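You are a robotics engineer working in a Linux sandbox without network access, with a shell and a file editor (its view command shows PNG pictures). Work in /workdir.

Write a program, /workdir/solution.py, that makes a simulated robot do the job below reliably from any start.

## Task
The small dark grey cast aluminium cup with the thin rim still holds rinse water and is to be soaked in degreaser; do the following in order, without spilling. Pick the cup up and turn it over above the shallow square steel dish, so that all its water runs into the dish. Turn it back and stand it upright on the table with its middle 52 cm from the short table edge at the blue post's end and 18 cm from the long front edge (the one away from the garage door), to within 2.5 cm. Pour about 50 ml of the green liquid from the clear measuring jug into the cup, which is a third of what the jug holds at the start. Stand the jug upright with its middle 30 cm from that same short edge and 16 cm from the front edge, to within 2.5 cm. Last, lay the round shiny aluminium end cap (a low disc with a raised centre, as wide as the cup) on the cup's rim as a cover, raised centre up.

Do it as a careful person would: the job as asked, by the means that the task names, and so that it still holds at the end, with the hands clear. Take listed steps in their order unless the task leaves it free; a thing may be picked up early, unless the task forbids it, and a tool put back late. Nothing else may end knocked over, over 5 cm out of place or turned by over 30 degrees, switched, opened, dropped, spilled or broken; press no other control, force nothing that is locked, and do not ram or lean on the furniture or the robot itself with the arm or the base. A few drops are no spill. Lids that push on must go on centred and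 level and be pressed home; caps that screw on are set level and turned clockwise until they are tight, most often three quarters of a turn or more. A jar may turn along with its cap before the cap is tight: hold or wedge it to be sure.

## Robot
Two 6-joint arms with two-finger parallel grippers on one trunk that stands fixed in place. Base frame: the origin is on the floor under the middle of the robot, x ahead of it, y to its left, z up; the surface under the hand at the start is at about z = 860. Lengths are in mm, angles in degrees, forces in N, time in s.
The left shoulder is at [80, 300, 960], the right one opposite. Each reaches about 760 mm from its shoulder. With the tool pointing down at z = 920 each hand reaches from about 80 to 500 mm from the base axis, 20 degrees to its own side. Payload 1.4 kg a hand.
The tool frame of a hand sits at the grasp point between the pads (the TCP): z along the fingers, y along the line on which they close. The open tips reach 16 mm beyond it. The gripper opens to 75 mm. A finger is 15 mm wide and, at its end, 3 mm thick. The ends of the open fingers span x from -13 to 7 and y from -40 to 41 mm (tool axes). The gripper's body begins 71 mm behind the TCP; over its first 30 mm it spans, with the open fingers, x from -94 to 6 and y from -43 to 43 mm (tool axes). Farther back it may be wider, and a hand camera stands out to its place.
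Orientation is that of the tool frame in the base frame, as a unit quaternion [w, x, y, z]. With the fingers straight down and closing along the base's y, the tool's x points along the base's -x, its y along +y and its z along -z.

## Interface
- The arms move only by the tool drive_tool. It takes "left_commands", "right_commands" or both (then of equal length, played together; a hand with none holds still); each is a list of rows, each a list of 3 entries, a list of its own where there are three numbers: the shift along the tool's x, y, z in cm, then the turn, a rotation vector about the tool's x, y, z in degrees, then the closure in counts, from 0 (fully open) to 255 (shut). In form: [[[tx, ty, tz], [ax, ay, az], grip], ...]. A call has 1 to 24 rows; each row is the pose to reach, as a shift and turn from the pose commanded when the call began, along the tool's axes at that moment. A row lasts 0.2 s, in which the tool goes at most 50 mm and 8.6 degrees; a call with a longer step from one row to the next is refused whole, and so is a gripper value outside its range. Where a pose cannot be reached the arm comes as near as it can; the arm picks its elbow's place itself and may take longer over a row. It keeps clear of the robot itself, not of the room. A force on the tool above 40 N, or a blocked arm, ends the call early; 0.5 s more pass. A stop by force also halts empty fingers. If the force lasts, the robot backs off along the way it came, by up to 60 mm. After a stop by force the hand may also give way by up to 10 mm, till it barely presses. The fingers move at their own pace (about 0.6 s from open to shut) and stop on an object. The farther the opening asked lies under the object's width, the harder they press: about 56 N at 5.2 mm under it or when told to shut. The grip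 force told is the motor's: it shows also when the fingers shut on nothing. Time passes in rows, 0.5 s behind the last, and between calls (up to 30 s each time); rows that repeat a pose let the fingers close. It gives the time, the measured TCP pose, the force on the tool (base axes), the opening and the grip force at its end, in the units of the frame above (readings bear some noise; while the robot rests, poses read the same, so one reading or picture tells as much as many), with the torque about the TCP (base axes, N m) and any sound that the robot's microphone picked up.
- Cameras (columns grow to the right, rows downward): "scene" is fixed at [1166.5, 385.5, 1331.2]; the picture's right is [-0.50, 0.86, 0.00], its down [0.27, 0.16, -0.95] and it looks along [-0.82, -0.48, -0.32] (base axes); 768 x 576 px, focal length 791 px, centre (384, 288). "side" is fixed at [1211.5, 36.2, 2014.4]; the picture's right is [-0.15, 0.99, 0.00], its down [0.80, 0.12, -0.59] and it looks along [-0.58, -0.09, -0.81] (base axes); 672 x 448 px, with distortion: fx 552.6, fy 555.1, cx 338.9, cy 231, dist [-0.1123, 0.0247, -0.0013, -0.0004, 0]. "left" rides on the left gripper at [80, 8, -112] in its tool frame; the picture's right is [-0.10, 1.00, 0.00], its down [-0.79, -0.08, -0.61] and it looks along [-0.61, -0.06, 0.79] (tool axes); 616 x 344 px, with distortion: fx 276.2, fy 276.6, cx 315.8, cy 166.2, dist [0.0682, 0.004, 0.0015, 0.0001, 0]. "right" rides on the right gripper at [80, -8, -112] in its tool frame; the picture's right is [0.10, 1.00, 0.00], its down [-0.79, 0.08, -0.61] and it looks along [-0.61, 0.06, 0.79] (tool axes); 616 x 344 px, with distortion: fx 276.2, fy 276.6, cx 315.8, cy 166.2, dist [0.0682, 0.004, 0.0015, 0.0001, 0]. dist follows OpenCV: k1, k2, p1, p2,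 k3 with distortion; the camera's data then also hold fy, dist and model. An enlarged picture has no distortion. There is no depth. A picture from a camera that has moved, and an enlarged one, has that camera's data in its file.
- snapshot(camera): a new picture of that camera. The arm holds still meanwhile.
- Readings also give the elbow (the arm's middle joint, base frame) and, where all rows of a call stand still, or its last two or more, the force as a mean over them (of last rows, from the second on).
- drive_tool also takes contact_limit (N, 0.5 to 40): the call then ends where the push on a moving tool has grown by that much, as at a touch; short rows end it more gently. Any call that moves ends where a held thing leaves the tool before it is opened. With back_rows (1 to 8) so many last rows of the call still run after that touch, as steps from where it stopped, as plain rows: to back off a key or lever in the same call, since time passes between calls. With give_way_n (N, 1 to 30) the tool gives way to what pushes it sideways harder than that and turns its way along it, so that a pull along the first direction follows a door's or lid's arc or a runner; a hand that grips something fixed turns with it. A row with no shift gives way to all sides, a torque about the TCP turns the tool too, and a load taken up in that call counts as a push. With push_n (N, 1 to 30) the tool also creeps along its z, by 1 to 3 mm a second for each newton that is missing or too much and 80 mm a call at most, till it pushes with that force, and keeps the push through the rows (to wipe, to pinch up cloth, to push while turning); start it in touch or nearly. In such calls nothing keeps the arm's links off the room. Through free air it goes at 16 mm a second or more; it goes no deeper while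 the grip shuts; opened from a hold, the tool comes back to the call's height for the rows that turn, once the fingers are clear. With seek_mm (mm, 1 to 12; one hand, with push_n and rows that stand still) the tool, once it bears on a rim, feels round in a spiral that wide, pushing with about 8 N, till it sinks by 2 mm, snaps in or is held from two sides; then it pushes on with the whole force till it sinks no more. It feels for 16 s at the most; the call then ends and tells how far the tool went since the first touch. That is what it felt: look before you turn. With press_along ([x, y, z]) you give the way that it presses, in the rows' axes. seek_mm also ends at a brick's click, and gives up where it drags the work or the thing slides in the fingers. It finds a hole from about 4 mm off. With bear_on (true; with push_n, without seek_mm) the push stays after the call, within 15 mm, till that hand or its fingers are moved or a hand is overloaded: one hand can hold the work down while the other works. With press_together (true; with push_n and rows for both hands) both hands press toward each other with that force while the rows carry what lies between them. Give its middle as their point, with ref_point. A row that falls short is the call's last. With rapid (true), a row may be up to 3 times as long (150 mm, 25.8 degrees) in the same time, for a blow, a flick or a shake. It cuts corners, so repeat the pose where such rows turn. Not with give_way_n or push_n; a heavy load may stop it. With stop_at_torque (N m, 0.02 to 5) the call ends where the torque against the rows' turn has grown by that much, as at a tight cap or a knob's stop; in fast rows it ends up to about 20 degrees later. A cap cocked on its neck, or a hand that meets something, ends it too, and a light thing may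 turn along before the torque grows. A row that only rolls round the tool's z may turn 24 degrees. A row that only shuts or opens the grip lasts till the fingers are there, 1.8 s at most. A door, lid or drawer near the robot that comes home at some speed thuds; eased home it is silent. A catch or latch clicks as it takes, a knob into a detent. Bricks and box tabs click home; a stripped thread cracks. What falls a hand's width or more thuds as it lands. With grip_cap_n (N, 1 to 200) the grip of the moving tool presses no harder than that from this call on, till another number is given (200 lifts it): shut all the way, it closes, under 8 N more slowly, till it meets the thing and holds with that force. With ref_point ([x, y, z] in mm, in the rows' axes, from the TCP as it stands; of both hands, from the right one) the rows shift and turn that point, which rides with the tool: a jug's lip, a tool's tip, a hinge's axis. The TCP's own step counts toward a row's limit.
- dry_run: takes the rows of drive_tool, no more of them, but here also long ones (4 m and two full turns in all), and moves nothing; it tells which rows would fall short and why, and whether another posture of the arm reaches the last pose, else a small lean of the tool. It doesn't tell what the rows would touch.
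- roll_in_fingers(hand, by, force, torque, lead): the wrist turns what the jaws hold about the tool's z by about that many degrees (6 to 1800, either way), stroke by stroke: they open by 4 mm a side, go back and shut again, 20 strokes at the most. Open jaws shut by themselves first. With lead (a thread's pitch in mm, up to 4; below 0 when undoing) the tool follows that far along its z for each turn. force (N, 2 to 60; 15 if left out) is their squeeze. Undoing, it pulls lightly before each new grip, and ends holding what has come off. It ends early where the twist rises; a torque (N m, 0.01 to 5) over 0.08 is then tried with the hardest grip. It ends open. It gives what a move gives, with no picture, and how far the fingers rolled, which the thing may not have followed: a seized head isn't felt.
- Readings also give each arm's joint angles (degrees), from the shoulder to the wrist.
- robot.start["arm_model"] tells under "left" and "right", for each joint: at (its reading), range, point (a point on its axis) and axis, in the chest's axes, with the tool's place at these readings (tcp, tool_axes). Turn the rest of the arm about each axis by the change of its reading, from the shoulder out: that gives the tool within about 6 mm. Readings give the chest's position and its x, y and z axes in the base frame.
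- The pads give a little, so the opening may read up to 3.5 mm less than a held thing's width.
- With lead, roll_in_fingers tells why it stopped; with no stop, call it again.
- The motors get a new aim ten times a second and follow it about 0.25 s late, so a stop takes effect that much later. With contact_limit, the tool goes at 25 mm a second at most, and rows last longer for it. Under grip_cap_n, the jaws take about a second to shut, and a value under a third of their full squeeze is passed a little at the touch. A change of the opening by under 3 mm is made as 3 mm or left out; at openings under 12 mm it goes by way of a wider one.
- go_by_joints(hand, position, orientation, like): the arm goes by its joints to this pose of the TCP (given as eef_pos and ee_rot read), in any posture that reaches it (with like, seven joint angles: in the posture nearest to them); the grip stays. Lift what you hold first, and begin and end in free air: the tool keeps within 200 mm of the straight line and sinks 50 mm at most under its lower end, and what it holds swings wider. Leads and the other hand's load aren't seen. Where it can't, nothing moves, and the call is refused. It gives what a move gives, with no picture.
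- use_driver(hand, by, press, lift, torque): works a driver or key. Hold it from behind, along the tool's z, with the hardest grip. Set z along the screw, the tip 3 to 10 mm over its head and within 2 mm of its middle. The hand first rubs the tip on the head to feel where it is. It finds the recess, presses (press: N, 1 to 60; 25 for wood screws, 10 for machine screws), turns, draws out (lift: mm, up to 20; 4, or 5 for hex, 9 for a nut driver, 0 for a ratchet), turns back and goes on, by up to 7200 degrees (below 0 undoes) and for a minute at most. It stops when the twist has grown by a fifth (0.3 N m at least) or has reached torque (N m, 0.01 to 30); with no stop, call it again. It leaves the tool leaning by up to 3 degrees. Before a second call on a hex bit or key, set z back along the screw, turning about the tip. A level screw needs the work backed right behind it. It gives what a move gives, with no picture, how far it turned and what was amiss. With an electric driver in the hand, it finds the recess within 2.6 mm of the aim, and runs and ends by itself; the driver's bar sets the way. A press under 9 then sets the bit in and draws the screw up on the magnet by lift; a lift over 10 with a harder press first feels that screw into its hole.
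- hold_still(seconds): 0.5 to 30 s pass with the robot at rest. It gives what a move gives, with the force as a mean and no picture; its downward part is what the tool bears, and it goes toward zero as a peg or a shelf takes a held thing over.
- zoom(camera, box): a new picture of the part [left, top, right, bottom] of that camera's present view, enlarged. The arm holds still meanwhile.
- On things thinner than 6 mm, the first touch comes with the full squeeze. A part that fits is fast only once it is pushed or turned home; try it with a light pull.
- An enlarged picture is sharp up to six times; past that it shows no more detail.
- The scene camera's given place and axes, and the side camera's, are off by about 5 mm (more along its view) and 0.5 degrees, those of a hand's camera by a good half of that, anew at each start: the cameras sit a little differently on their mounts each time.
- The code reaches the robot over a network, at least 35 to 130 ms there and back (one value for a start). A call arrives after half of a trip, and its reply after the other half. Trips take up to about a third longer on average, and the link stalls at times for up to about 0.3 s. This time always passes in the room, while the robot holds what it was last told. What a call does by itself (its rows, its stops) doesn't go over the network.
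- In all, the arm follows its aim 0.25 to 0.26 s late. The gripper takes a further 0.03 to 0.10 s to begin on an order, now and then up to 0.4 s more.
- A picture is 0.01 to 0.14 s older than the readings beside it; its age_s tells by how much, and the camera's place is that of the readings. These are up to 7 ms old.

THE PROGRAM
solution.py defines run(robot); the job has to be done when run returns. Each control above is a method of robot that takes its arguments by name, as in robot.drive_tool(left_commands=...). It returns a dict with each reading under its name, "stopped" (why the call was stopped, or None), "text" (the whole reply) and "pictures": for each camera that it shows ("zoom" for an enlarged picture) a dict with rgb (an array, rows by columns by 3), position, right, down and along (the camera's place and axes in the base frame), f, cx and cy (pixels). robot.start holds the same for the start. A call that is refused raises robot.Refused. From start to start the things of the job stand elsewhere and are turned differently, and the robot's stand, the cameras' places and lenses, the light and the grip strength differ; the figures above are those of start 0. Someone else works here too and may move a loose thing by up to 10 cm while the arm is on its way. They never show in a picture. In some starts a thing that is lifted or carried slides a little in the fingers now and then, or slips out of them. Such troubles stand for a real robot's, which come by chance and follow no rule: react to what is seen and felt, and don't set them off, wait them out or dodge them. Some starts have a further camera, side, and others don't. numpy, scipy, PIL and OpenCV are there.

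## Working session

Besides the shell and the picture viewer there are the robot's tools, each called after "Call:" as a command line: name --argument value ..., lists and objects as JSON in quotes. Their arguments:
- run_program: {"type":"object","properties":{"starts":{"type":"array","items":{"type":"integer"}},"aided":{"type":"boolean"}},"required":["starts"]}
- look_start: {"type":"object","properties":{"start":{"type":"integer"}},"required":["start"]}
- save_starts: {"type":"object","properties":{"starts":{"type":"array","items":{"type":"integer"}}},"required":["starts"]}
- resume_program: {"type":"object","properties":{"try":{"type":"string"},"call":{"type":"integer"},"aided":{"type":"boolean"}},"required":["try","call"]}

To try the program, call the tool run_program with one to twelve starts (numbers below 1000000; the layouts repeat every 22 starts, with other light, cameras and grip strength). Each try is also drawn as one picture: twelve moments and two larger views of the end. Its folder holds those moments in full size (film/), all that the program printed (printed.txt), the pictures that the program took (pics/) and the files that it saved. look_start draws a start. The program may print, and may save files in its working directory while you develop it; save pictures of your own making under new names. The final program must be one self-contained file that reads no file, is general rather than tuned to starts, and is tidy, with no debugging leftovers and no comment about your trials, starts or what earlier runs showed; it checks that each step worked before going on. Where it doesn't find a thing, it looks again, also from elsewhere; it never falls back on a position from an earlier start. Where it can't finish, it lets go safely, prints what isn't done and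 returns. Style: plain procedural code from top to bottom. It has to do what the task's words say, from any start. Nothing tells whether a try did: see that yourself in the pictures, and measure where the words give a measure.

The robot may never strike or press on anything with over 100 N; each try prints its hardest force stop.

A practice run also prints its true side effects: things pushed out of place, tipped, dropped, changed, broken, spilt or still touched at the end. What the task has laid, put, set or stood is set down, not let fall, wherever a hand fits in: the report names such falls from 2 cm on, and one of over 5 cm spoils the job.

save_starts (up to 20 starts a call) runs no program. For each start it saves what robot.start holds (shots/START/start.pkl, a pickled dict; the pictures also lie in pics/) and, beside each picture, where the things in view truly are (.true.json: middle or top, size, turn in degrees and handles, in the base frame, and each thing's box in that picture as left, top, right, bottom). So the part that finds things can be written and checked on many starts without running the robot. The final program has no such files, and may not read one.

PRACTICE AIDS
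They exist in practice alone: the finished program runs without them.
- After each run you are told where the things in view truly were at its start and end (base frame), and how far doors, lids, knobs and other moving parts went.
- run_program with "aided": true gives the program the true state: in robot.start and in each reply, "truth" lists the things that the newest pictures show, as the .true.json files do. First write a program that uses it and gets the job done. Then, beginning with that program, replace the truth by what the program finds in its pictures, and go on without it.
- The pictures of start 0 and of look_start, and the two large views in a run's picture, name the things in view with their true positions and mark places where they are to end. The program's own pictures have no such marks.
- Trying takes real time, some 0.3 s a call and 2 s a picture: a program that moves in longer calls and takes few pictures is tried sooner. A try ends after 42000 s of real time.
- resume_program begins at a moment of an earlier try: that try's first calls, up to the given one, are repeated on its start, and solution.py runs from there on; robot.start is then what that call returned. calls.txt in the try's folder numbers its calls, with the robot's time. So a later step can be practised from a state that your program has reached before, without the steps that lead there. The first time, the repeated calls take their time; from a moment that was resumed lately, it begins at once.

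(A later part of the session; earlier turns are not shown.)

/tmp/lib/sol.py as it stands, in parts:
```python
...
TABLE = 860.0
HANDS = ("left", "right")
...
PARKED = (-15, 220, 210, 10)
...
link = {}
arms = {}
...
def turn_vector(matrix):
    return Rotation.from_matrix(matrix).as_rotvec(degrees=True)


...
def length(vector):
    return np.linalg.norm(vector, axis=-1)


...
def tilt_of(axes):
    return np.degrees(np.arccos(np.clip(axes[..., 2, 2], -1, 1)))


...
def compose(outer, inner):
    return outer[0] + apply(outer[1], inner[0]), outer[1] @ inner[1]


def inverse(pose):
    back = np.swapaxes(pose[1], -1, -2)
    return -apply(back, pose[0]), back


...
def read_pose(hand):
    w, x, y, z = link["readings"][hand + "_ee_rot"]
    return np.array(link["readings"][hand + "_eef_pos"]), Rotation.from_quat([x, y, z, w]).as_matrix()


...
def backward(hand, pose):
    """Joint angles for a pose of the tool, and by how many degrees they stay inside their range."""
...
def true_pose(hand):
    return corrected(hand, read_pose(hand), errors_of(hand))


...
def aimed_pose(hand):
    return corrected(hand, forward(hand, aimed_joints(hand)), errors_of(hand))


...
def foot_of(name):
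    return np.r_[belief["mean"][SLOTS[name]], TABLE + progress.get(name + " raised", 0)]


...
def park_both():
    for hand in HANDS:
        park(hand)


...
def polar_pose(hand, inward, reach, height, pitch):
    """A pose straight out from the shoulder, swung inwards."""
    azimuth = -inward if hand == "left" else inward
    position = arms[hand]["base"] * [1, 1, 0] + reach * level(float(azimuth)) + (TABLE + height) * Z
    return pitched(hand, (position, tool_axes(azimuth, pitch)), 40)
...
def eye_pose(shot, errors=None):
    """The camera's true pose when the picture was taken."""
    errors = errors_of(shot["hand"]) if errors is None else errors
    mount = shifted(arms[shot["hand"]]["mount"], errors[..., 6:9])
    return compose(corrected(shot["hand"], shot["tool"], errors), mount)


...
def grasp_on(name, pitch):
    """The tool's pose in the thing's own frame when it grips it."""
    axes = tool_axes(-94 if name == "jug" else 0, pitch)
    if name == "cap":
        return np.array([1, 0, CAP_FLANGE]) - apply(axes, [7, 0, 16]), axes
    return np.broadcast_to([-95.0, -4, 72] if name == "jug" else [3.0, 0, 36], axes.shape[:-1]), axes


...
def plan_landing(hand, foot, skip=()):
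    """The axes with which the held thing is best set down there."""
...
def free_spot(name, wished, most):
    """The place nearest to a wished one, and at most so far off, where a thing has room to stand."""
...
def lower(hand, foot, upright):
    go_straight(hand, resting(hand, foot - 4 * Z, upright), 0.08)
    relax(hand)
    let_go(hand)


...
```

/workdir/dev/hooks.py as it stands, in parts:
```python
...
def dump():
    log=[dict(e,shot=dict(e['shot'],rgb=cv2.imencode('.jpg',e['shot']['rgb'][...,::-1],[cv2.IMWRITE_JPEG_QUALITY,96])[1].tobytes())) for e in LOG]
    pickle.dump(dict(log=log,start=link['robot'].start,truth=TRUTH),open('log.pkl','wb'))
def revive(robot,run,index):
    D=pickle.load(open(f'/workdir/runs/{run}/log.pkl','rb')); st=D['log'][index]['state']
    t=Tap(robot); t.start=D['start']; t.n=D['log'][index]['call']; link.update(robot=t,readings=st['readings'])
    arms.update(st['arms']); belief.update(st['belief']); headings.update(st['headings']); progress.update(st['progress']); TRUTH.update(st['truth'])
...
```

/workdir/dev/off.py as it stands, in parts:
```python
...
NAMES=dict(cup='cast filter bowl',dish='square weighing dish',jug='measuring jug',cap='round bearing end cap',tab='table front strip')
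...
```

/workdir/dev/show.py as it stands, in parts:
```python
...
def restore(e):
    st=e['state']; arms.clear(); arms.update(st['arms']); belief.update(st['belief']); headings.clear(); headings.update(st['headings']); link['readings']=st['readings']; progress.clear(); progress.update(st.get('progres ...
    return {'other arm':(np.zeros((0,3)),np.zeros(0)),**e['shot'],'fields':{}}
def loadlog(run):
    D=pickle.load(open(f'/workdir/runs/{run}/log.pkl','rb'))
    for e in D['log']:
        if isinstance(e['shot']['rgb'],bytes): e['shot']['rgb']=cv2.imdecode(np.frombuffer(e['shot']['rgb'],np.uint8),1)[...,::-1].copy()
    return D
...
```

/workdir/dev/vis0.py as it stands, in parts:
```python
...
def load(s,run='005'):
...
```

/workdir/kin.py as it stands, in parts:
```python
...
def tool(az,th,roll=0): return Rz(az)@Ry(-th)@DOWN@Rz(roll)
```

```bash
cd /workdir/dev; cat > /tmp/k.py <<'E'
import sys; sys.path.insert(0,'/workdir/dev')
from show import *
L=loadlog(sys.argv[1])['log']
base=set(L[3]['state']['readings'])
print(base)
for i,e in enumerate(L):
    st=e['state']; r=st['readings']
    if e['box']: continue
    restore(e)
    a=st['arms']['left']
    print(i,e['call'],r['time_s'],e['tag'][-25:],'load',bool(a['load']),'slack',a['slack'],'lag',backward('left',a['commanded'])[0]-backward('left',read_pose('left'))[0],'cmd-read',a['commanded'][0]-read_pose('left')[0],[ (k,r[k]) for k in set(r)-base])
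E
python /tmp/k.py 047_start169 | cut -c1-330 | sed -n '1p;25,200p'
```

```text
{'left_ft_torque', 'left_joint angles', 'left_ee_rot', 'left_contact_force', 'right_joint angles', 'time_s', 'right_ft_torque', 'right_elbow', 'right_eef_pos', 'left_elbow', 'stopped', 'chest axes', 'left_opening', 'left_finger_force', "left joints allow a turn about the tool's z of", 'right_opening', 'chest position', 'left_eef
40 101 162.1 sight/look/shoot load False slack [ 0.17 -0.45  0.32  0.35  0.2  -0.25] lag [ 0.27 -0.31  0.39  0.1   0.33 -0.33] cmd-read [-2.39  1.16 -0.74] [("right joints allow a turn about the tool's z of", [120.0, -130.0])]
42 104 166.1 sight/look/shoot load False slack [ 0.17 -0.45  0.32  0.35  0.2  -0.25] lag [ 0.27 -0.31  0.39  0.1   0.33 -0.33] cmd-read [-2.39  1.16 -0.74] [("right joints allow a turn about the tool's z of", [120.0, -120.0])]
44 107 169.1 sight/look/shoot load False slack [ 0.17 -0.45  0.32  0.35  0.2  -0.25] lag [ 0.27 -0.31  0.39  0.1   0.33 -0.33] cmd-read [-2.39  1.16 -0.74] [("right joints allow a turn about the tool's z of", [130.0, -100.0])]
46 110 173.5 sight/look/shoot load False slack [-0.17  0.45 -0.32 -0.35  0.2  -0.25] lag [-0.03  1.57 -2.01  0.52  0.09  0.16] cmd-read [ 5.13 -0.78 -1.78] []
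48 117 186.7 sight/look/shoot load False slack [-0.22  0.57  0.64 -0.64  0.33 -0.23] lag [-0.17  0.52  0.49 -0.21  0.31 -0.1 ] cmd-read [-1.56  0.02 -7.18] []
50 121 190.0 sight/look/shoot load False slack [ 0.16  0.51 -0.27 -0.58 -0.11  0.34] lag [ 0.22  0.53 -0.26 -0.52 -0.21  0.47] cmd-read [ 2.77  0.92 -1.44] []
52 133 211.3 check_seat/look/shoot load True slack [-0.05 -2.06 -1.15 -3.43  1.3   1.15] lag [-0.06 -1.94 -1.39 -3.49  1.23  1.55] cmd-read [10.73 -0.04 43.78] []
54 142 240.6 sight/look/shoot load True slack [ 0.31 -0.5  -1.86 -3.83 -0.28  1.8 ] lag [ 0.31 -0.53 -1.61 -3.94 -0.31  1.9 ] cmd-read [12.82 -9.44 31.07] [("right joints allow a turn about the tool's z of", [60.0, -30.0])]
56 145 242.0 check_seat/look/shoot load True slack [ 0.31 -0.57 -1.4  -3.9  -0.3   1.86] lag [ 0.32 -0.6  -1.14 -4.07 -0.2   1.74] cmd-read [12.04 -8.06 28.51] []
58 152 253.3 check_seat/look/shoot load True slack [ 0.06 -0.5  -1.22 -4.03 -0.8   0.8 ] lag [ 0.03 -0.59 -0.98 -4.03 -0.52  0.73] cmd-read [ 5.72 -5.28 24.65] []
60 158 263.1 check_seat/look/shoot load True slack [ 0.14 -0.5  -1.23 -3.05 -0.59  0.32] lag [ 0.17 -0.47 -1.24 -2.66 -0.46  0.3 ] cmd-read [ 4.72 -2.11 20.09] []
62 163 269.8 check_seat/look/shoot load True slack [ 0.25 -0.4  -0.87 -2.92 -0.98 -0.12] lag [ 0.27 -0.53 -0.68 -3.16 -0.8  -0.15] cmd-read [ 3.06 -0.33 17.57] []
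64 170 277.5 check_seat/look/shoot load True slack [ 0.15 -1.82 -1.44 -2.57 -0.83  0.05] lag [ 0.11 -1.94 -1.68 -2.17 -0.94  0.09] cmd-read [ 0.26 -0.46 34.81] []
66 181 298.4 sight/look/shoot load True slack [-0.19 -0.51 -1.42 -4.25  0.69  1.38] lag [-0.11 -0.51 -1.48 -4.05  0.68  1.41] cmd-read [ 11.29 -10.16  30.44] [("right joints allow a turn about the tool's z of", [120.0, -130.0])]
68 184 301.9 sight/look/shoot load True slack [-0.19 -0.51 -1.42 -4.25  0.69  1.38] lag [-0.11 -0.51 -1.48 -4.05  0.68  1.41] cmd-read [ 11.29 -10.16  30.44] [("right joints allow a turn about the tool's z of", [90.0, -150.0])]
70 187 305.0 sight/look/shoot load True slack [-0.19 -0.51 -1.42 -4.25  0.69  1.38] lag [-0.11 -0.51 -1.48 -4.05  0.68  1.41] cmd-read [ 11.29 -10.16  30.44] [("right joints allow a turn about the tool's z of", [90.0, -150.0])]
72 194 326.1 check_seat/look/shoot load True slack [ 0.15 -0.51 -1.42 -3.75  0.69  1.3 ] lag [-0.03 -0.47 -1.72 -2.2   1.38  1.06] cmd-read [ 9.84  0.5  26.47] [("right joints allow a turn about the tool's z of", [10.0, -10.0])]
74 199 331.8 check_seat/look/shoot load True slack [ 0.18 -0.63 -0.34 -3.16  1.15  1.54] lag [ 0.09 -0.71 -0.36 -2.81  1.33  1.84] cmd-read [ 7.71  3.16 20.28] []
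76 210 361.1 sight/look/shoot load False slack [-0.17  0.45 -0.32 -0.35  0.2  -0.25] lag [-0.    0.97 -0.77  0.01  0.07 -0.03] cmd-read [ 3.42 -0.48 -3.18] []
78 214 367.6 sight/look/shoot load False slack [ 0.17 -0.45  0.32  0.35 -0.2   0.25] lag [ 0.38 -0.12  0.23 -0.03 -0.32  0.24] cmd-read [-0.87  0.48 -0.63] [("right joints allow a turn about the tool's z of", [120.0, -130.0])]
80 217 371.6 sight/look/shoot load False slack [ 0.17 -0.45  0.32  0.35 -0.2   0.25] lag [ 0.38 -0.12  0.23 -0.03 -0.32  0.24] cmd-read [-0.87  0.48 -0.63] [("right joints allow a turn about the tool's z of", [120.0, -120.0])]
82 220 374.6 sight/look/shoot load False slack [ 0.17 -0.45  0.32  0.35 -0.2   0.25] lag [ 0.38 -0.12  0.23 -0.03 -0.32  0.24] cmd-read [-0.87  0.48 -0.63] [("right joints allow a turn about the tool's z of", [130.0, -100.0])]
84 223 378.5 sight/look/shoot load False slack [ 0.17 -0.45  0.32  0.35 -0.2   0.25] lag [ 0.38 -0.12  0.23 -0.03 -0.32  0.24] cmd-read [-0.87  0.48 -0.63] [("right joints allow a turn about the tool's z of", [120.0, -130.0])]
86 226 382.6 sight/look/shoot load False slack [ 0.17 -0.45  0.32  0.35 -0.2   0.25] lag [ 0.38 -0.12  0.23 -0.03 -0.32  0.24] cmd-read [-0.87  0.48 -0.63] [("right joints allow a turn about the tool's z of", [120.0, -120.0])]
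88 229 386.5 sight/look/shoot load False slack [ 0.17 -0.45  0.32  0.35 -0.2   0.25] lag [ 0.38 -0.12  0.23 -0.03 -0.32  0.24] cmd-read [-0.87  0.48 -0.63] [("right joints allow a turn about the tool's z of", [110.0, -130.0])]
90 232 391.0 sight/look/shoot load False slack [-0.17  0.45 -0.32 -0.35  0.2  -0.25] lag [ 0.06  0.89 -0.8   0.08  0.09  0.11] cmd-read [ 3.12  0.16 -2.68] []
92 240 405.7 sight/look/shoot load False slack [ 0.1   0.34 -0.2  -0.9   0.16  0.14] lag [ 0.08  0.15 -0.29 -0.52  0.09 -0.  ] cmd-read [ 2.46 -0.25  2.47] []
94 244 409.0 sight/look/shoot load False slack [ 0.33  0.34 -0.17 -1.08 -0.48  0.47] lag [ 0.39  0.22 -0.29 -0.45 -0.48  0.28] cmd-read [3.19 1.62 1.27] []
96 258 432.2 check_seat/look/shoot load True slack [ 0.16 -1.72 -0.71 -3.13  1.18  1.85] lag [ 0.1  -1.36 -1.04 -2.83  1.44  1.73] cmd-read [ 8.83  2.94 32.78] []
98 269 464.4 sight/look/shoot load True slack [-0.15  1.   -0.15 -0.04 -0.56  0.04] lag [-0.16  1.42  0.12  1.15 -0.77 -0.3 ] cmd-read [ -5.56   0.52 -17.58] [("right joints allow a turn about the tool's z of", [50.0, -30.0])]
100 276 470.7 check_seat/look/shoot load True slack [-0.06  1.97  0.92  5.22 -1.01 -0.73] lag [-0.04  2.18  1.05  6.82 -1.09 -0.82] cmd-read [-18.77  15.45 -49.08] []
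102 284 485.5 sight/look/shoot load True slack [ 0.05 -1.53 -0.18 -2.28 -0.57  0.42] lag [ 0.01 -1.95 -0.81 -4.11 -0.15  1.19] cmd-read [ 7.07 -7.72 38.86] [("right joints allow a turn about the tool's z of", [120.0, -130.0])]
104 287 488.9 sight/look/shoot load True slack [ 0.05 -1.53 -0.18 -2.28 -0.57  0.42] lag [ 0.02 -1.95 -0.78 -4.13 -0.16  1.2 ] cmd-read [ 7.07 -7.62 38.76] [("right joints allow a turn about the tool's z of", [90.0, -150.0])]
106 290 492.2 sight/look/shoot load True slack [ 0.05 -1.53 -0.18 -2.28 -0.57  0.42] lag [ 0.   -1.96 -0.75 -4.16 -0.15  1.19] cmd-read [ 6.97 -7.62 38.66] [("right joints allow a turn about the tool's z of", [110.0, -130.0])]
108 297 513.8 check_seat/look/shoot load True slack [ 0.11 -0.63 -0.18 -1.58 -0.17 -0.08] lag [ 0.2  -0.53 -1.28 -2.65  1.52  1.16] cmd-read [ 9.12  3.25 25.14] [("right joints allow a turn about the tool's z of", [10.0, -10.0])]
110 304 523.0 check_seat/look/shoot load True slack [ 0.11 -1.16 -0.54 -2.42  1.56  1.7 ] lag [ 0.1  -1.6  -0.3  -2.54  1.55  1.69] cmd-read [ 4.22  4.04 27.77] []
112 315 553.8 sight/look/shoot load False slack [-0.17  0.45 -0.32 -0.35  0.2  -0.25] lag [ -0.55   5.49 -13.37   8.21   0.59  -0.38] cmd-read [ 4.07 -3.77 17.54] []
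114 319 560.8 sight/look/shoot load False slack [ 0.17 -0.45  0.32  0.35 -0.2   0.25] lag [-0.9   1.69 -6.42  4.97  0.23 -1.3 ] cmd-read [ 0.32 -3.79 21.35] [("right joints allow a turn about the tool's z of", [120.0, -130.0])]
116 322 564.7 sight/look/shoot load False slack [ 0.17 -0.45  0.32  0.35 -0.2   0.25] lag [-0.9   1.69 -6.42  4.97  0.23 -1.3 ] cmd-read [ 0.32 -3.79 21.35] [("right joints allow a turn about the tool's z of", [120.0, -120.0])]
118 325 568.6 sight/look/shoot load False slack [ 0.17 -0.45  0.32  0.35 -0.2   0.25] lag [-0.9   1.69 -6.42  4.97  0.23 -1.3 ] cmd-read [ 0.32 -3.79 21.35] [("right joints allow a turn about the tool's z of", [110.0, -130.0])]
120 328 573.1 sight/look/shoot load False slack [ 0.17 -0.45  0.32  0.35 -0.2   0.25] lag [-0.9   1.69 -6.42  4.97  0.23 -1.3 ] cmd-read [ 0.32 -3.79 21.35] [("right joints allow a turn about the tool's z of", [120.0, -130.0])]
122 331 577.1 sight/look/shoot load False slack [ 0.17 -0.45  0.32  0.35 -0.2   0.25] lag [-0.9   1.69 -6.42  4.97  0.23 -1.3 ] cmd-read [ 0.32 -3.79 21.35] [("right joints allow a turn about the tool's z of", [120.0, -120.0])]
124 334 581.1 sight/look/shoot load False slack [ 0.17 -0.45  0.32  0.35 -0.2   0.25] lag [-0.9   1.69 -6.42  4.97  0.23 -1.3 ] cmd-read [ 0.32 -3.79 21.35] [("right joints allow a turn about the tool's z of", [110.0, -130.0])]
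126 337 585.6 sight/look/shoot load False slack [-0.17  0.45 -0.32 -0.35  0.2  -0.25] lag [ -0.47   5.22 -12.95   7.84   0.46  -0.52] cmd-read [ 4.65 -3.83 18.3 ] []
128 347 603.0 sight/look/shoot load False slack [ 0.14  0.43 -4.    5.06  0.21  0.14] lag [ 0.1   0.33 -5.12  4.62  0.37  0.31] cmd-read [ 5.93 -1.55 20.57] []
130 354 609.5 sight/look/shoot load False slack [ 0.14 -0.21 -4.    5.1  -0.17 -0.05] lag [ 0.12 -0.33 -5.06  5.22 -0.12 -0.17] cmd-read [ 4.54 -1.49 24.48] []
132 369 632.7 check_seat/look/shoot load True slack [ 0.11 -1.03 -4.    4.58  1.22  1.24] lag [ 0.11 -1.01 -7.25  4.31  1.55  1.24] cmd-read [10.6   1.45 52.15] []
134 380 665.1 sight/look/shoot load True slack [ 0.11 -1.29 -4.    2.75 -0.43  0.63] lag [ 0.16 -1.38 -5.06  2.04 -0.33  0.89] cmd-read [ 12.39 -12.2   42.82] [("right joints allow a turn about the tool's z of", [50.0, -30.0])]
136 387 670.6 check_seat/look/shoot load True slack [ 0.16 -1.79 -4.    0.57  0.19  1.51] lag [ 0.18 -1.91 -5.16  0.91  0.24  1.72] cmd-read [ 16.36 -13.06  52.51] []
138 396 684.4 check_seat/look/shoot load True slack [ 0.21 -0.11 -4.    1.57 -0.64  0.65] lag [ 0.14 -0.56 -5.99  1.07 -0.36  0.62] cmd-read [12.3  -9.29 44.31] []
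140 404 696.3 check_seat/look/shoot load True slack [ 0.24 -1.02 -4.    2.7  -0.64  0.4 ] lag [ 0.15 -1.11 -6.47  1.74 -0.69  0.23] cmd-read [ 9.43 -6.5  49.78] []
142 411 706.0 check_seat/look/shoot load True slack [ 0.14 -1.73 -4.    2.31 -0.65  0.21] lag [ 0.12 -2.04 -5.93  2.67 -0.47  0.49] cmd-read [ 5.83 -3.18 50.7 ] []
144 418 713.4 check_seat/look/shoot load True slack [ 0.02 -1.84 -4.    1.82 -0.51  0.31] lag [ 0.07 -1.71 -5.69  2.14 -0.47  0.62] cmd-read [ 5.98 -3.85 47.57] []
146 430 735.5 sight/look/shoot load True slack [ 0.22 -1.81 -4.    1.1   0.3   1.45] lag [ 0.27 -1.91 -5.17  1.29  0.13  1.41] cmd-read [ 16.16 -12.58  50.92] [("right joints allow a turn about the tool's z of", [120.0, -130.0])]
148 433 738.9 sight/look/shoot load True slack [ 0.22 -1.81 -4.    1.1   0.3   1.45] lag [ 0.27 -1.91 -5.17  1.29  0.13  1.41] cmd-read [ 16.16 -12.58  50.92] [("right joints allow a turn about the tool's z of", [90.0, -150.0])]
150 436 741.9 sight/look/shoot load True slack [ 0.22 -1.81 -4.    1.1   0.3   1.45] lag [ 0.27 -1.91 -5.17  1.29  0.13  1.41] cmd-read [ 16.16 -12.58  50.92] [("right joints allow a turn about the tool's z of", [90.0, -150.0])]
152 443 763.8 check_seat/look/shoot load True slack [ 0.22 -1.27 -4.    1.1   0.7   1.11] lag [ 0.06  0.75 -8.15  3.65  2.29  1.14] cmd-read [14.62  1.1  42.96] [("right joints allow a turn about the tool's z of", [10.0, -10.0])]
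154 450 772.2 check_seat/look/shoot load True slack [ 0.07  1.78 -4.    5.89  1.42  0.62] lag [ 0.1   1.96 -5.73  6.15  1.03  0.36] cmd-read [1.89 3.41 3.52] []
156 461 801.6 sight/look/shoot load False slack [-0.17  0.45 -0.32 -0.35  0.2  -0.25] lag [ -0.32   6.59 -14.92   7.95   0.41  -0.32] cmd-read [11.34 -3.99 18.38] []
158 465 808.4 sight/look/shoot load False slack [ 0.17 -0.45  0.32  0.35 -0.2   0.25] lag [-0.64  2.25 -6.47  4.61  0.12 -1.02] cmd-read [ 2.5  -2.25 19.9 ] [("right joints allow a turn about the tool's z of", [120.0, -120.0])]
160 468 812.3 sight/look/shoot load False slack [ 0.17 -0.45  0.32  0.35 -0.2   0.25] lag [-0.64  2.25 -6.47  4.61  0.12 -1.02] cmd-read [ 2.5  -2.25 19.9 ] [("right joints allow a turn about the tool's z of", [120.0, -120.0])]
162 471 816.1 sight/look/shoot load False slack [ 0.17 -0.45  0.32  0.35 -0.2   0.25] lag [-0.64  2.25 -6.47  4.61  0.12 -1.02] cmd-read [ 2.5  -2.25 19.9 ] [("right joints allow a turn about the tool's z of", [110.0, -130.0])]
164 474 820.4 sight/look/shoot load False slack [ 0.17 -0.45  0.32  0.35 -0.2   0.25] lag [-0.64  2.25 -6.47  4.61  0.12 -1.02] cmd-read [ 2.5  -2.25 19.9 ] [("right joints allow a turn about the tool's z of", [120.0, -120.0])]
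166 477 824.4 sight/look/shoot load False slack [ 0.17 -0.45  0.32  0.35 -0.2   0.25] lag [-0.64  2.25 -6.47  4.61  0.12 -1.02] cmd-read [ 2.5  -2.25 19.9 ] [("right joints allow a turn about the tool's z of", [120.0, -120.0])]
168 480 828.2 sight/look/shoot load False slack [ 0.17 -0.45  0.32  0.35 -0.2   0.25] lag [-0.64  2.25 -6.47  4.61  0.12 -1.02] cmd-read [ 2.5  -2.25 19.9 ] [("right joints allow a turn about the tool's z of", [110.0, -130.0])]
170 483 832.8 sight/look/shoot load False slack [-0.17  0.45 -0.32 -0.35  0.2  -0.25] lag [ -0.23   5.75 -13.23   7.5    0.26  -0.26] cmd-read [ 8.04 -3.26 16.52] []
172 493 850.6 sight/look/shoot load False slack [ 0.17  0.97 -4.    5.37  0.04  0.23] lag [ 0.27  1.11 -5.92  5.19  0.02  0.3 ] cmd-read [ 6.72 -1.43 17.16] []
174 500 857.1 sight/look/shoot load False slack [ 0.01  0.32 -4.    5.46  0.53 -0.18] lag [-0.05  0.16 -5.34  4.77  0.56 -0.09] cmd-read [ 4.63 -1.85 23.56] []
176 515 880.6 check_seat/look/shoot load True slack [ 0.1   0.44 -4.    7.    1.3   0.79] lag [ 0.15  0.3  -7.63  7.35  1.39  0.91] cmd-read [ 3.45  4.48 32.38] []
```

```bash
cd /workdir/dev; cat x7b.py | tail -8; cat x22.py; cat build.sh; sed -n 303,316p ../runs/047_start169/calls.txt
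cat > x23.py <<'E'

_send=send
def send(hand,poses,**o):
    r=_send(hand,poses,**o); print('-----',link['robot'].n,np.round(arms[hand]['commanded'][0]-read_pose(hand)[0],1),np.round(backward(hand,poses)[1].min(),1)); print('\n'.join(l for l in link['readings']['text'].splitlines() if not l.startswith(('right','chest','left_j','left_e','left_f')))); return r
def run(robot):
    revive(robot,'047_start169',111)
    try:
        foot=free_spot('jug', foot_of('jug') * [1, 1, 0] + TABLE * Z, 90)
        lower('left',foot,plan_landing('left',foot)); park_both()
    finally: dump()
E
./build.sh hooks.py x7b.py x23.py; ls ../runs/*/log.pkl | wc -l;  ls ../runs/*/log.pkl | cut -d/ -f3 | tr '\n' ' '
```

```text
wrap('measure_liquid',lambda r,h: say('MEASURED',r))
wrap('cap_offset',lambda r,c: say('OFFSET',r,'true',np.array(TRUTH[NAMES['cap']]['centre'])-TRUTH[NAMES['cup']]['centre'] if TRUTH else ''))
wrap('travel',lambda r,h,*a: arms[h]['load'] and st(h,'carried'))
wrap('pick_up',lambda r,h,n,d: st(h,'picked'),lambda h,n,d: say('PICK',n))
wrap('let_go',None,lambda h: st(h,'let go'))
wrap('search',None,lambda h,n,*a: say('SEARCH',n))
wrap('recover',None,lambda: say('RECOVER'))
for n in ('survey','empty_cup','stand','dose','cover_cup'): wrap(n,lambda r,*a,n=n: (say('DONE',n,*a),report()))


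def run(robot):
    revive(robot,'039_start129',53); R=link['robot']; link['readings']=robot.start
    for h in HANDS: arms[h].update(commanded=read_pose(h),slack=np.zeros(6),push=np.zeros(6))
    seat=inverse(grasp_on('jug',66.0)); arms['left'].update({'load':('jug',seat),'firm seat':seat,'grip height':72,'grip':255})
    def show(tag):
        extra('scene',foot_of('jug')+70*Z,130,tag); say(tag,opening('left'),link['readings']['left_finger_force']); tr('jug')
    try:
        ok=check_seat('left'); say('seat',ok); st('left','after'); show('b')
        lower('left',foot_of('jug'),about(Z,headings['jug'])); show('c')
        recover(); show('d')
    except Trouble as e: say('TROUBLE',e); print(e)
    finally: dump()
#!/bin/sh
# usage: build.sh [dev tail files...]  -> /workdir/solution.py ; /tmp/lib/sol.py (importable)
cd /workdir/dev; mkdir -p /tmp/lib
cat src/*.py > /tmp/lib/sol.py
cat src/*.py "$@" > /workdir/solution.py
python -m py_compile /workdir/solution.py && echo built $(wc -l < /workdir/solution.py) lines
303 523.0 s drive_tool
304 523.1 s snapshot
305 523.8 s zoom
306 528.4 s drive_tool
307 531.4 s drive_tool
308 533.3 s drive_tool
309 534.7 s drive_tool
310 536.8 s drive_tool
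311 541.9 s drive_tool
312 545.8 s drive_tool
313 549.6 s drive_tool
314 553.8 s drive_tool
315 554.0 s snapshot
316 554.1 s zoom
built 1865 lines
66
004_start0 004_start1 004_start5 005_start0 005_start11 005_start16 005_start18 005_start2 005_start3 005_start6 005_start8 006_start2 008_start16 008_start21 008_start6 010_start2 012_start0 012_start6 013_start0 013_start1 013_start12 013_start16 013_start6 014_start7 015_start16 015_start6 018_start14 019_start14 020_start14 021_start14 022_start14 023_start14 024_start14 025_start14 025_start2 029_start10 029_start12 029_start15 029_start16 029_start3 029_start9 030_start24 030_start26 030_start27 030_start30 030_start33 030_start35 030_start38 030_start39 030_start40 030_start41 030_start42 030_start9 032_start28 032_start31 032_start53 032_start9 034_start101 039_start124 039_start125 039_start128 039_start129 040_start129 041_start129 047_start167 047_start169 
```

Call:
resume_program --try "047_start169" --call 305 --aided true

```text
start 169: the program ran to its end; ended at 548 s after 8 calls; force stops 0; side effects: none; picture: runs/048_start169/film.png
truly, at the start (base frame, mm): cast filter bowl middle [508.0, -45.0, 888.0], turned 52.0 degrees; square weighing dish middle [467.0, -282.0, 866.0], turned -40.0 degrees; table front strip top [525.0, -320.0, 860.0], turned -90.0 degrees; measuring jug middle [641.0, 194.0, 932.0], turned -90.0 degrees; round bearing end cap middle [640.0, -150.0, 868.0], turned -90.0 degrees; dark v-belt sheave middle [804.0, 252.0, 872.0], turned -90.0 degrees; split coupling cover middle [810.0, 376.0, 892.0], turned -90.0 degrees; steel spur gear middle [725.0, -455.0, 874.0], turned -90.0 degrees
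truly, at the end (base frame, mm): cast filter bowl middle [574.0, -52.0, 888.0], turned 48.0 degrees; square weighing dish middle [467.0, -282.0, 866.0], turned -40.0 degrees; table front strip top [525.0, -320.0, 860.0], turned -90.0 degrees; measuring jug middle [659.0, 172.0, 932.0], turned -80.0 degrees; round bearing end cap middle [640.0, -150.0, 868.0], turned -90.0 degrees
truly, parts that move: bearing inner ring turns from 0 (shut) to 360 (open) degrees: 0 at the start, 0 to 0 on the way, 0 at the end; long puller jaw turns from -4 (shut) to 45 (open) degrees: -0 at the start, -0 to -0 on the way, -0 at the end; short puller jaw turns from -4 (shut) to 45 (open) degrees: -0 at the start, -0 to -0 on the way, -0 at the end
----- 306 [2.  3.9 5.3] 46.3
time_s: 526.9
left_contact_force: [2.3, -2.2, 1.3]
left_opening: 8.4
left joints allow a turn about the tool's z of: [80.0, -110.0]
----- 307 [ -5.    1.6 -16.7] 46.3
time_s: 529.5
left_contact_force: [0.6, -1.3, 1.9]
left_opening: 8.2
left joints allow a turn about the tool's z of: [60.0, -100.0]
----- 308 [0. 0. 0.] 48.1
time_s: 531.4
left_contact_force: [-0.2, 0.6, -0.1]
left_mean force: [-0.12, 0.02, 0.06]
left_opening: 13.3
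left hand out of reach, approached as far as the arm can: row 1 (row 1: the arm can't take that pose from this posture; short by 0.0 mm and 3.0 degrees)
left joints allow a turn about the tool's z of: [70.0, -100.0]
----- 309 [-0.1 -0.1  0. ] 47.4
time_s: 532.8
left_contact_force: [-0.3, 0.3, -0.1]
left_mean force: [-0.35, 0.19, -0.15]
left_opening: 30.4
left joints allow a turn about the tool's z of: [70.0, -100.0]
----- 310 [ 3.8 -0.4 24.8] 43.0
time_s: 534.8
left_contact_force: [6.0, -2.6, -0.6]
left_opening: 30.4
left joints allow a turn about the tool's z of: [10.0, -100.0]
----- 311 [ 1.9 -0.2 17.4] 5.8
time_s: 540.0
left_contact_force: [3.1, 0.1, 2.2]
left_opening: 30.4
left joints allow a turn about the tool's z of: [130.0, -130.0]
----- 312 [-4.3 -0.9  2.4] 12.4
time_s: 543.9
left_contact_force: [2.5, -0.9, 1.7]
left_opening: 30.4
----- 313 [-3.8 -0.5 -0.1] 6.0
time_s: 547.8
left_contact_force: [2.4, -0.5, 1.0]
left_opening: 30.4
```

```bash
cd /workdir/dev; ./build.sh; cat > k_data.py <<'E'
"""gather all logged jug seat checks that have truth"""
from show import *
import glob
G=[]; lags=[]
for p in sorted(glob.glob('/workdir/runs/03*/log.pkl')+glob.glob('/workdir/runs/029*/log.pkl')+glob.glob('/workdir/runs/047*/log.pkl')+glob.glob('/workdir/runs/049*/log.pkl')+glob.glob('/workdir/runs/05*/log.pkl')):
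    run=p.split('/')[-2]; L=loadlog(run)['log']; cur=None
    for i,(w,e) in enumerate(zip(L,L[1:])):
        st=e['state']
        restore(e)
        for h in HANDS:
            if not arms[h]['load'] and length(aimed_pose(h)[0]-polar_pose(h,*PARKED)[0])<15: lags.append((run,length(arms[h]['commanded'][0]-read_pose(h)[0])))
        if not st['arms']['left']['load']: cur=None; continue
        if not ('check_seat' in e['tag'] and e['box']): continue
        T=st['truth'].get(NAMES['jug'])
        if not T or 'handles' not in T: continue
        if cur is None: cur=[]; G.append((run,cur))
        for k in (w,e): k['shot']=dict(k['shot'],rgb=cv2.imencode('.png',k['shot']['rgb'])[1]) if k['shot']['rgb'].ndim==3 else k['shot']
        cur.append((i+1,w,e))
pickle.dump(G,open('/tmp/grips.pkl','wb'))
print('parked lag',np.percentile([l for r,l in lags if r!='047_start169'],[50,90,99,100]))
for run,cur in G:
    out=[]
    for i,w,e in cur:
        restore(e); T=e['state']['truth'][NAMES['jug']]
        if not out: seat=arms['left']['firm seat']
        pose=compose(true_pose('left'),seat); v=pose[1].T@(np.array(T['handles'][0])-T['centre'])
        spin=np.degrees(np.arctan2(v[1],-v[0])); tilt=np.degrees(np.arctan2(v[2],-v[0]))-5.5
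        d=pose[1].T@(np.array(T['handles'][0])-pose[0])-[-95,0,80]
        out.append(f"{T.get('tilt')}:{spin:.0f}/{tilt:.1f}({d[0]:.0f},{d[1]:.0f},{d[2]:.0f})")
    print(run,*out)
E
python k_data.py
```

```text
built 1750 lines
parked lag [3.3  5.74 8.18 8.24]
029_start10 1:-5/0.9(0,-8,-4) 1:-3/1.2(-4,-11,-13) 33:-4/1.1(-2,-12,-14) 49:-4/1.2(-2,-13,-15) 58:-4/1.4(-1,-13,-15) 58:-4/1.5(-1,-12,-14) 1:-3/1.2(-3,-9,-12) 1:-4/1.4(-2,-10,-13)
029_start12 2:-4/1.9(1,-10,-1) 2:-4/1.6(2,-7,-2) 35:-5/1.4(2,-8,-1) 49:-4/1.7(2,-8,-1) 58:-5/1.3(3,-9,-1) 59:-5/1.5(3,-8,-1) 1:-3/1.5(1,-10,-5) 1:-3/1.7(1,-9,-6)
029_start15 1:-4/1.1(7,-7,-2) 1:-4/1.4(2,-3,-7) 1:-4/1.5(5,-7,-9) 4:-3/1.4(5,-5,-7)
029_start15 1:-3/1.1(3,-6,-1) 1:-3/1.3(-0,-3,-3) 34:-4/0.8(0,-4,-3) 50:-4/1.6(-0,-4,-2) 58:-3/1.2(0,-3,-2) 59:-4/0.7(1,-4,-3) 2:-3/1.3(4,-5,-1) 1:-4/1.6(5,-6,0)
029_start16 2:-4/1.6(-3,-7,-1) 0:-4/1.7(-2,-9,1) 35:-5/1.4(-2,-10,-1) 49:-5/1.4(-2,-11,-3) 59:-5/1.5(-3,-11,-3) 58:-5/1.5(-1,-11,-4) 2:-3/0.8(-4,-7,0) 2:-3/0.9(-4,-7,-1)
029_start3 2:-4/1.4(-3,-8,0) 1:-5/1.6(-5,-10,-3) 35:-4/1.6(-2,-10,-5) 50:-5/1.4(-1,-11,-6) 58:-4/1.3(-0,-10,-6) 57:-5/1.2(-0,-10,-5) 0:-3/1.7(-4,-9,-8) 3:-2/1.0(-3,-9,-8)
029_start9 1:-3/0.9(-1,-6,-1) 1:-4/0.7(-1,-5,-3) 35:-4/0.7(0,-6,-4) 50:-4/0.8(-1,-7,-5) 58:-4/1.4(-0,-7,-5) 58:-4/0.6(0,-7,-4) 1:-3/1.5(-1,-7,0) 1:-3/1.3(0,-6,-1)
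029_start9 2:-3/0.7(-0,-6,-1) 1:-3/1.3(0,-6,-1) 0:-3/0.6(2,-7,-1)
030_start24 2:-1/1.3(-1,-9,1) 1:-1/1.5(-0,-9,-0) 34:-2/1.6(0,-10,-0) 50:-2/1.5(1,-10,-0) 61:-2/1.0(-0,-11,-1) 58:-2/1.4(1,-12,-1) 2:-0/1.6(1,-9,3) 2:-1/1.0(1,-11,2)
030_start26 2:-2/1.4(2,-9,-1) 0:-2/0.9(0,-8,-1) 34:-1/1.4(0,-9,-2) 50:-2/1.2(0,-10,-2) 57:-1/1.5(1,-9,-2) 57:-2/1.0(3,-9,-0) 1:-1/1.2(2,-9,1) 0:-1/1.6(2,-9,2)
030_start27 2:-0/0.5(1,-9,-0) 1:-1/1.5(-2,-9,0) 35:-1/1.0(-1,-10,-3) 50:-1/0.9(0,-10,-2) 58:-1/1.3(-1,-11,-3) 59:-1/1.1(0,-11,-1) 1:1/0.4(1,-10,-8) 1:1/0.7(0,-9,-8)
030_start30 2:-1/0.6(2,-9,-0) 3:-1/1.5(-2,-6,-6) 35:-2/1.8(-1,-7,-6) 50:-2/1.5(0,-9,-6) 58:-2/1.6(1,-9,-5) 58:-2/1.9(1,-9,-5) 1:1/1.2(-1,-9,-0) 2:0/1.1(1,-9,-1)
030_start33 2:-1/0.2(2,-8,-1) 2:0/1.8(1,-7,-7) 35:-1/1.3(0,-9,-8) 50:-1/0.7(1,-10,-9) 58:0/1.1(2,-9,-11) 59:-0/0.7(2,-10,-12) 1:1/0.8(1,-9,-8) 1:1/1.3(2,-10,-7)
030_start35 2:-1/1.4(0,-12,-0) 1:-1/1.4(0,-12,-3) 35:-0/1.0(-1,-12,-4) 49:-1/1.0(1,-12,-3) 57:-2/0.8(0,-14,-3) 58:-1/0.6(0,-14,-4) 2:0/1.0(-1,-12,2) 0:0/0.7(-1,-12,2)
030_start38 2:-2/1.3(-1,-9,-2) 1:-1/0.7(-1,-11,-2) 35:-1/0.6(-2,-12,-6) 49:-0/0.8(-2,-11,-6) 58:0/1.0(-1,-11,-7) 58:-0/1.3(-1,-13,-7) 1:-0/1.4(0,-10,-2) 35:-0/0.4(-2,-11,-5) 50:-0/0.4(-0,-11,-6) 58:0/0.6(-0,-11,-5) 59:-0/1.0(-1,-12,-7) 1:-0/1.0(-0,-10,-12) 0:0/1.0(-0,-10,-13)
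030_start39 3:-1/1.2(-0,-17,-16) 1:-1/1.1(-1,-17,-17) 2:3/2.3(-1,-19,-24) 0:3/1.7(2,-21,-24)
030_start39 1:-1/0.6(2,-10,-1) 1:-1/1.1(1,-15,-23) 3:0/0.8(1,-14,-24) 2:0/0.8(1,-15,-23)
030_start39 1:-1/0.8(2,-10,-1) 2:-1/0.9(-1,-9,-2) 35:-0/1.5(1,-9,-6) 50:-1/0.6(-1,-10,-7) 58:-1/1.2(-0,-10,-8) 58:-1/2.0(0,-11,-8) 2:0/1.5(1,-10,-3) 1:1/1.1(2,-10,-3)
030_start40 2:-1/0.9(-0,-10,0) 4:-2/0.4(-1,-11,-2) 35:-1/1.1(-1,-11,-3) 49:-2/0.9(-0,-12,-4) 58:-2/0.3(-0,-12,-4) 57:-2/1.1(1,-12,-1) 0:-0/0.8(-0,-10,1) 2:0/0.9(0,-10,2)
030_start41 2:-1/1.3(3,-7,0) 1:-1/0.3(-2,-7,0) 34:-2/1.3(-0,-8,-1) 50:-1/1.0(-1,-9,-2) 57:-2/1.0(1,-10,-2) 59:-1/0.7(1,-9,-3) 1:-1/1.0(2,-7,2) 0:-0/0.5(6,-7,2)
030_start42 1:-2/0.6(4,-12,1) 0:-1/0.6(2,-9,-3) 36:-2/0.9(3,-10,-2) 51:-3/1.0(3,-10,-2) 59:-2/0.7(4,-10,-1) 59:-2/1.0(5,-10,-1) 2:-1/1.1(4,-12,2) 1:-1/0.9(4,-13,1)
030_start9 1:-1/0.1(2,-12,-2) 1:-1/1.1(0,-11,-2) 35:-1/0.4(0,-12,-3) 50:-1/0.5(-0,-12,-3) 58:-1/0.6(1,-12,-4) 59:-1/1.0(1,-12,-3) 3:0/1.3(1,-13,-4) 0:-0/0.9(2,-14,-5)
032_start28 2:-1/0.8(2,-12,-1) 2:-1/1.0(1,-9,-1) 35:-1/1.1(-1,-11,-3) 50:-2/0.5(1,-11,-4) 58:-1/0.8(-0,-11,-3) 59:-1/1.2(1,-11,-3) 1:-0/1.1(1,-12,2) 1:-0/1.2(0,-11,2)
032_start31 2:-1/0.6(3,-11,-0) 1:-1/1.2(-1,-7,-1) 35:-2/1.4(-1,-8,-2) 51:-2/1.0(-0,-9,-2) 58:-2/1.7(0,-9,-1) 59:-1/1.3(-0,-9,-2) 1:-0/1.3(2,-9,2) 2:-1/1.5(5,-11,2)
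032_start53 2:-2/0.6(2,-8,-2) 1:-1/1.0(-1,-8,-3) 35:-2/0.6(-1,-10,-4) 50:-2/1.5(-1,-10,-5) 58:-2/1.0(-0,-11,-6) 58:-2/0.8(1,-11,-6) 1:-1/1.5(1,-8,1) 1:-1/0.6(1,-8,-0)
032_start9 2:-1/1.4(4,-8,-0) 1:-0/1.2(1,-6,-6) 35:-1/1.1(2,-7,-13) 49:-1/1.1(1,-7,-13) 58:-1/1.3(2,-7,-13) 59:-1/1.1(2,-8,-12) 2:-0/1.3(3,-9,-9) 1:-0/1.3(5,-10,-8)
034_start101 2:-1/1.3(0,-15,1) 2:-1/0.9(2,-14,-2) 35:-2/1.3(1,-14,-3) 52:-1/0.6(1,-14,-2) 59:-1/0.9(2,-14,-2) 60:-1/0.8(2,-14,-1) 2:-1/1.3(1,-15,-2) 1:0/1.9(1,-14,-1)
039_start124 2:-1/0.4(1,-10,-1) 1:-1/0.8(-1,-11,-2) 36:-1/0.3(-2,-12,-5) 49:-2/0.8(-1,-13,-6) 58:-2/0.6(0,-13,-6) 59:-2/0.8(0,-14,-6) 58:-1/0.6(1,-12,-5) 2:-1/0.4(-1,-10,0) 1:-1/0.9(-1,-10,1)
039_start125 2:-1/0.3(4,-12,-16) 1:-1/0.5(3,-10,-18) 35:-2/0.4(3,-11,-18) 50:-1/1.1(3,-11,-17) 58:-1/0.9(3,-12,-18) 58:-1/0.5(2,-12,-19) 58:-1/0.2(3,-11,-18) 1:-1/0.5(3,-11,-22) 2:-1/0.4(4,-12,-18) 1:-0/0.8(5,-13,-18)
039_start125 1:-1/0.8(6,-11,-1) 0:-0/0.3(2,-8,-7) 34:-0/0.3(1,-8,-8) 51:-0/0.9(2,-9,-7) 58:-0/0.4(3,-9,-8) 58:-0/0.0(3,-8,-6) 58:-0/0.1(2,-10,-8) 2:0/0.5(4,-10,-5) 1:1/0.7(5,-10,-5)
039_start128 2:-0/1.1(2,-11,1) 1:-1/0.1(-2,-11,-2) 36:-1/1.0(-1,-11,-3) 50:-1/0.4(1,-11,-3) 59:-1/0.4(0,-11,-2) 58:-1/0.9(0,-12,-3) 58:-1/0.5(1,-12,-2) 0:1/1.1(-0,-9,-2) 1:1/1.2(3,-10,-2)
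047_start167 2:-2/0.9(2,-13,-1) 1:-2/0.7(2,-12,-3) 35:-2/0.8(2,-14,-4) 51:-3/1.2(3,-15,-3) 58:-2/0.6(3,-15,-4) 59:-2/1.3(4,-15,-2) 60:-2/0.9(3,-15,-3) 3:-0/1.0(0,-13,-8) 0:0/1.1(1,-12,-8)
047_start169 2:-1/0.7(5,-14,-1) 1:-1/0.7(2,-10,-3) 35:-2/0.9(3,-11,-1) 50:-2/0.5(3,-12,-1) 57:-2/0.9(3,-12,-1) 59:-2/0.8(3,-12,-1) 3:-1/0.5(3,-13,1) 2:-1/0.6(4,-14,0)
047_start169 1:-2/0.8(4,-12,-0) 3:-1/0.5(7,-16,-27) 5:4/2.5(3,-21,-33) 3:4/2.8(4,-22,-33)
047_start169 3:-1/0.3(5,-5,-2) 2:-1/1.0(6,-1,-4) 37:-1/0.7(3,-2,-3) 51:-1/0.1(5,-2,-3) 59:-1/0.3(4,-2,-2) 59:-1/-0.3(5,-2,-2) 1:0/0.2(4,-3,-1) 0:0/0.3(5,-5,0)
047_start169 3:-1/0.5(7,-3,-0)
```

```bash
cd /workdir/dev; cat > k_stat.py <<'E'
from show import *
G=pickle.load(open('/tmp/grips.pkl','rb')); A=[]
def ang(axes,T):
    v=axes.T@(np.array(T['handles'][0])-T['centre']); return np.degrees(np.arctan2(v[1],-v[0])),np.degrees(np.arctan2(v[2],-v[0]))-5.5
for run,cur in G:
    rows=[]
    for n,(i,w,e) in enumerate(cur):
        k=restore(e); T=e['state']['truth'][NAMES['jug']]; tool=true_pose('left')
        if n==0:
            first=arms['left']['firm seat']; pitch=min((66,70,62),key=lambda p:length(turn_vector(grasp_on('jug',float(p))[1]@first[1]))); ideal=inverse(grasp_on('jug',float(pitch)))
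        if T.get('tilt',0)<30: continue
        f=compose(eye_pose(k),e['fits'][-1][1] if len(e['fits'])>2 else max(e['fits'],key=lambda f:f[2])[1])
        rel=turn_vector((tool[1]@ideal[1]).T@f[1])
        rows.append([*ang(tool[1]@first[1],T),*ang(tool[1]@ideal[1],T),*ang(f[1],T),T['tilt']-tilt_of(tool[1]@ideal[1]),T['tilt']-tilt_of(f[1]),*rel,*compose(inverse(f),tool)[0],e['state']['readings']['left_finger_force']])
    if rows:
        r=np.array(rows); m=np.r_[r[:,:4].mean(0),np.median(r[:,4:6]-r[:,2:4],0)+r[:,2:4].mean(0),r[:,6].mean(),np.median(r[:,7]-r[:,6])+r[:,6].mean(),np.median(r[:,8:],0)]; A.append(m); print(f'{run:14}',pitch,m)
A=np.array(A)[6:]
print('spin/tilt first, ideal, fit; abs tilt ideal, fit; fit turn rel. ideal; grip point; force'); print(A.mean(0)); print(A.std(0))
for w in (0,.25,.5,.75,1): print(w,((1-w)*A[:,3]+w*A[:,5]).std(),((1-w)*A[:,6]+w*A[:,7]).std())
E
python k_stat.py
```

```text
029_start10    66 [ -4.16   1.31  -0.62   2.09  -1.     0.13   2.2    0.24   1.3    1.97  -0.52 -94.01   6.52  82.67  55.05]
029_start12    66 [ -4.76   1.47  -0.54   1.88  -3.46  -0.65   2.21  -0.35   0.54   2.56  -3.01 -97.76  -3.8   71.5   54.05]
029_start15    66 [  -3.8     1.1    -0.15    1.59    0.88   -0.03    1.99    0.42    1.19    1.6     0.9  -100.04   -1.29   71.52   50.  ]
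029_start16    66 [ -4.68   1.45  -0.8    2.37  -1.03  -0.59   2.35  -0.58  -0.21   2.96  -0.26 -96.46   4.33  73.47  56.  ]
029_start3     66 [ -4.73   1.36  -1.07   1.68  -0.33  -0.42   1.97  -0.13   1.64   2.12   0.55 -95.7    3.06  76.74  58.  ]
029_start9     66 [  -4.      0.9     0.08    1.6     0.95   -0.6     1.92   -0.27    0.26    2.2     0.85 -100.2     2.76   72.68   50.85]
030_start24    66 [ -1.97   1.37  -1.58   2.     1.65   0.36   2.25   0.67   2.18   1.64   2.97 -94.57   8.07  74.01  56.  ]
030_start26    66 [ -1.46   1.29  -1.2    2.21   0.69  -0.35   2.38  -0.17   1.03   2.57   1.75 -97.35   3.6   69.29  50.  ]
030_start27    66 [ -1.     1.08  -1.15   2.04  -2.8    0.22   2.35   0.43   1.51   1.89  -1.85 -93.03  -1.19  76.37  54.25]
030_start30    66 [ -2.05   1.71  -1.85   2.71  -0.49  -0.49   3.12  -0.16   1.55   3.23   1.17 -96.52   0.6   73.47  60.2 ]
030_start33    66 [ -0.19   0.92  -0.05   1.97   0.98  -0.14   2.67   0.52   0.47   2.11   0.98 -95.1    5.67  79.43  58.  ]
030_start35    66 [ -1.12   0.86  -1.2    1.58   0.96   0.06   1.92   0.46   2.39   1.54   1.91 -95.29   7.37  74.53  53.85]
030_start38    66 [ -0.23   0.76   0.1    1.71  -4.43  -0.28   2.31   0.29   0.16   2.    -4.55 -92.06  -4.96  77.2   56.05]
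030_start39    66 [  -0.73    1.33   -0.59    2.1     2.97   -0.73    2.38   -0.39    0.73    2.82    3.45 -100.15    5.62   77.14   52.05]
030_start40    66 [ -1.59   0.84  -1.21   1.4   -1.91  -0.57   1.59  -0.41   1.29   2.    -0.78 -98.85  -0.34  72.1   60.05]
030_start41    66 [  -1.74    1.     -1.39    1.77    2.67   -0.47    2.06   -0.14    1.15    2.25    4.02 -101.05    5.71   74.92   54.1 ]
030_start42    66 [ -2.39   0.92  -1.67   1.73   0.91  -0.02   2.6    0.67   2.57   1.78   2.3  -97.42   5.09  70.29  59.05]
030_start9     66 [ -0.94   0.61  -0.66   1.55   0.56   0.19   1.75   0.44   1.65   1.36   1.05 -96.77   9.06  71.25  50.9 ]
032_start28    66 [ -1.25   0.88  -0.97   1.69  -1.32  -0.49   2.14  -0.16   1.66   2.21  -0.52 -99.02  -1.09  74.43  54.1 ]
032_start31    66 [ -1.87   1.35  -1.52   2.12   0.51  -0.1    2.69   0.51   1.61   2.25   1.82 -96.05   4.06  71.75  51.05]
032_start53    66 [ -2.16   0.99  -1.63   2.07   0.75  -0.17   2.24   0.02   1.49   2.25   2.23 -95.08   5.78  74.15  51.1 ]
032_start9     66 [ -0.7    1.15  -0.12   1.77   0.14   0.23   1.91   0.39   1.89   1.54   0.04 -97.25   2.43  80.17  51.15]
034_start101   66 [ -1.22   0.9   -0.8    1.31  -0.2    0.49   2.09   1.35   2.76   0.79   0.29 -98.26   9.72  73.46  54.2 ]
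039_start124   66 [ -1.45   0.62  -1.34   1.42  -2.96   0.19   1.59   0.26   2.5    1.25  -1.91 -93.82  -0.31  79.23  57.2 ]
039_start125   66 [  -1.13    0.63   -1.06    1.37   -0.19   -0.17    1.54    0.02    3.19    1.62    0.53 -103.18   -0.52   86.55   49.9 ]
039_start125   66 [ -0.31   0.33  -0.21   1.31   0.81  -0.03   1.51   0.16  -0.35   1.34   1.03 -97.95   0.06  78.7   50.3 ]
039_start128   66 [ -1.1    0.65  -1.06   1.3    0.99  -0.68   1.89   0.     1.89   2.01   1.83 -98.59   5.19  72.56  60.  ]
047_start167   66 [  -2.34    0.92   -1.79    1.78   -1.73    0.8     1.78    0.78    2.34    1.07   -0.37 -100.78    4.63   74.23   54.2 ]
047_start169   66 [ -1.9    0.75  -1.58   1.76  -0.25   0.21   2.03   0.52   2.15   1.59   0.63 -96.84   5.39  72.15  50.25]
047_start169   66 [  -1.28    0.21   -0.92    1.82    3.14   -0.74    2.4    -0.1    -1.38    2.57    4.2  -104.85    4.92   55.79   50.  ]
spin/tilt first, ideal, fit; abs tilt ideal, fit; fit turn rel. ideal; grip point; force
[ -1.34   0.92  -1.06   1.77   0.06  -0.11   2.13   0.25   1.52   1.9    0.93 -97.49   3.52  74.3   54.08]
[0.62 0.33 0.55 0.34 1.82 0.4  0.4  0.41 1.02 0.56 1.95 2.99 3.64 5.36 3.45]
0 0.3362095407899546 0.4008938885737578
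0.25 0.2549858984200386 0.3179894405690036
0.5 0.23769643942748667 0.28665408311080603
0.75 0.2957739374733411 0.32229760633289817
1 0.3974489686853036 0.4077166115880544
```

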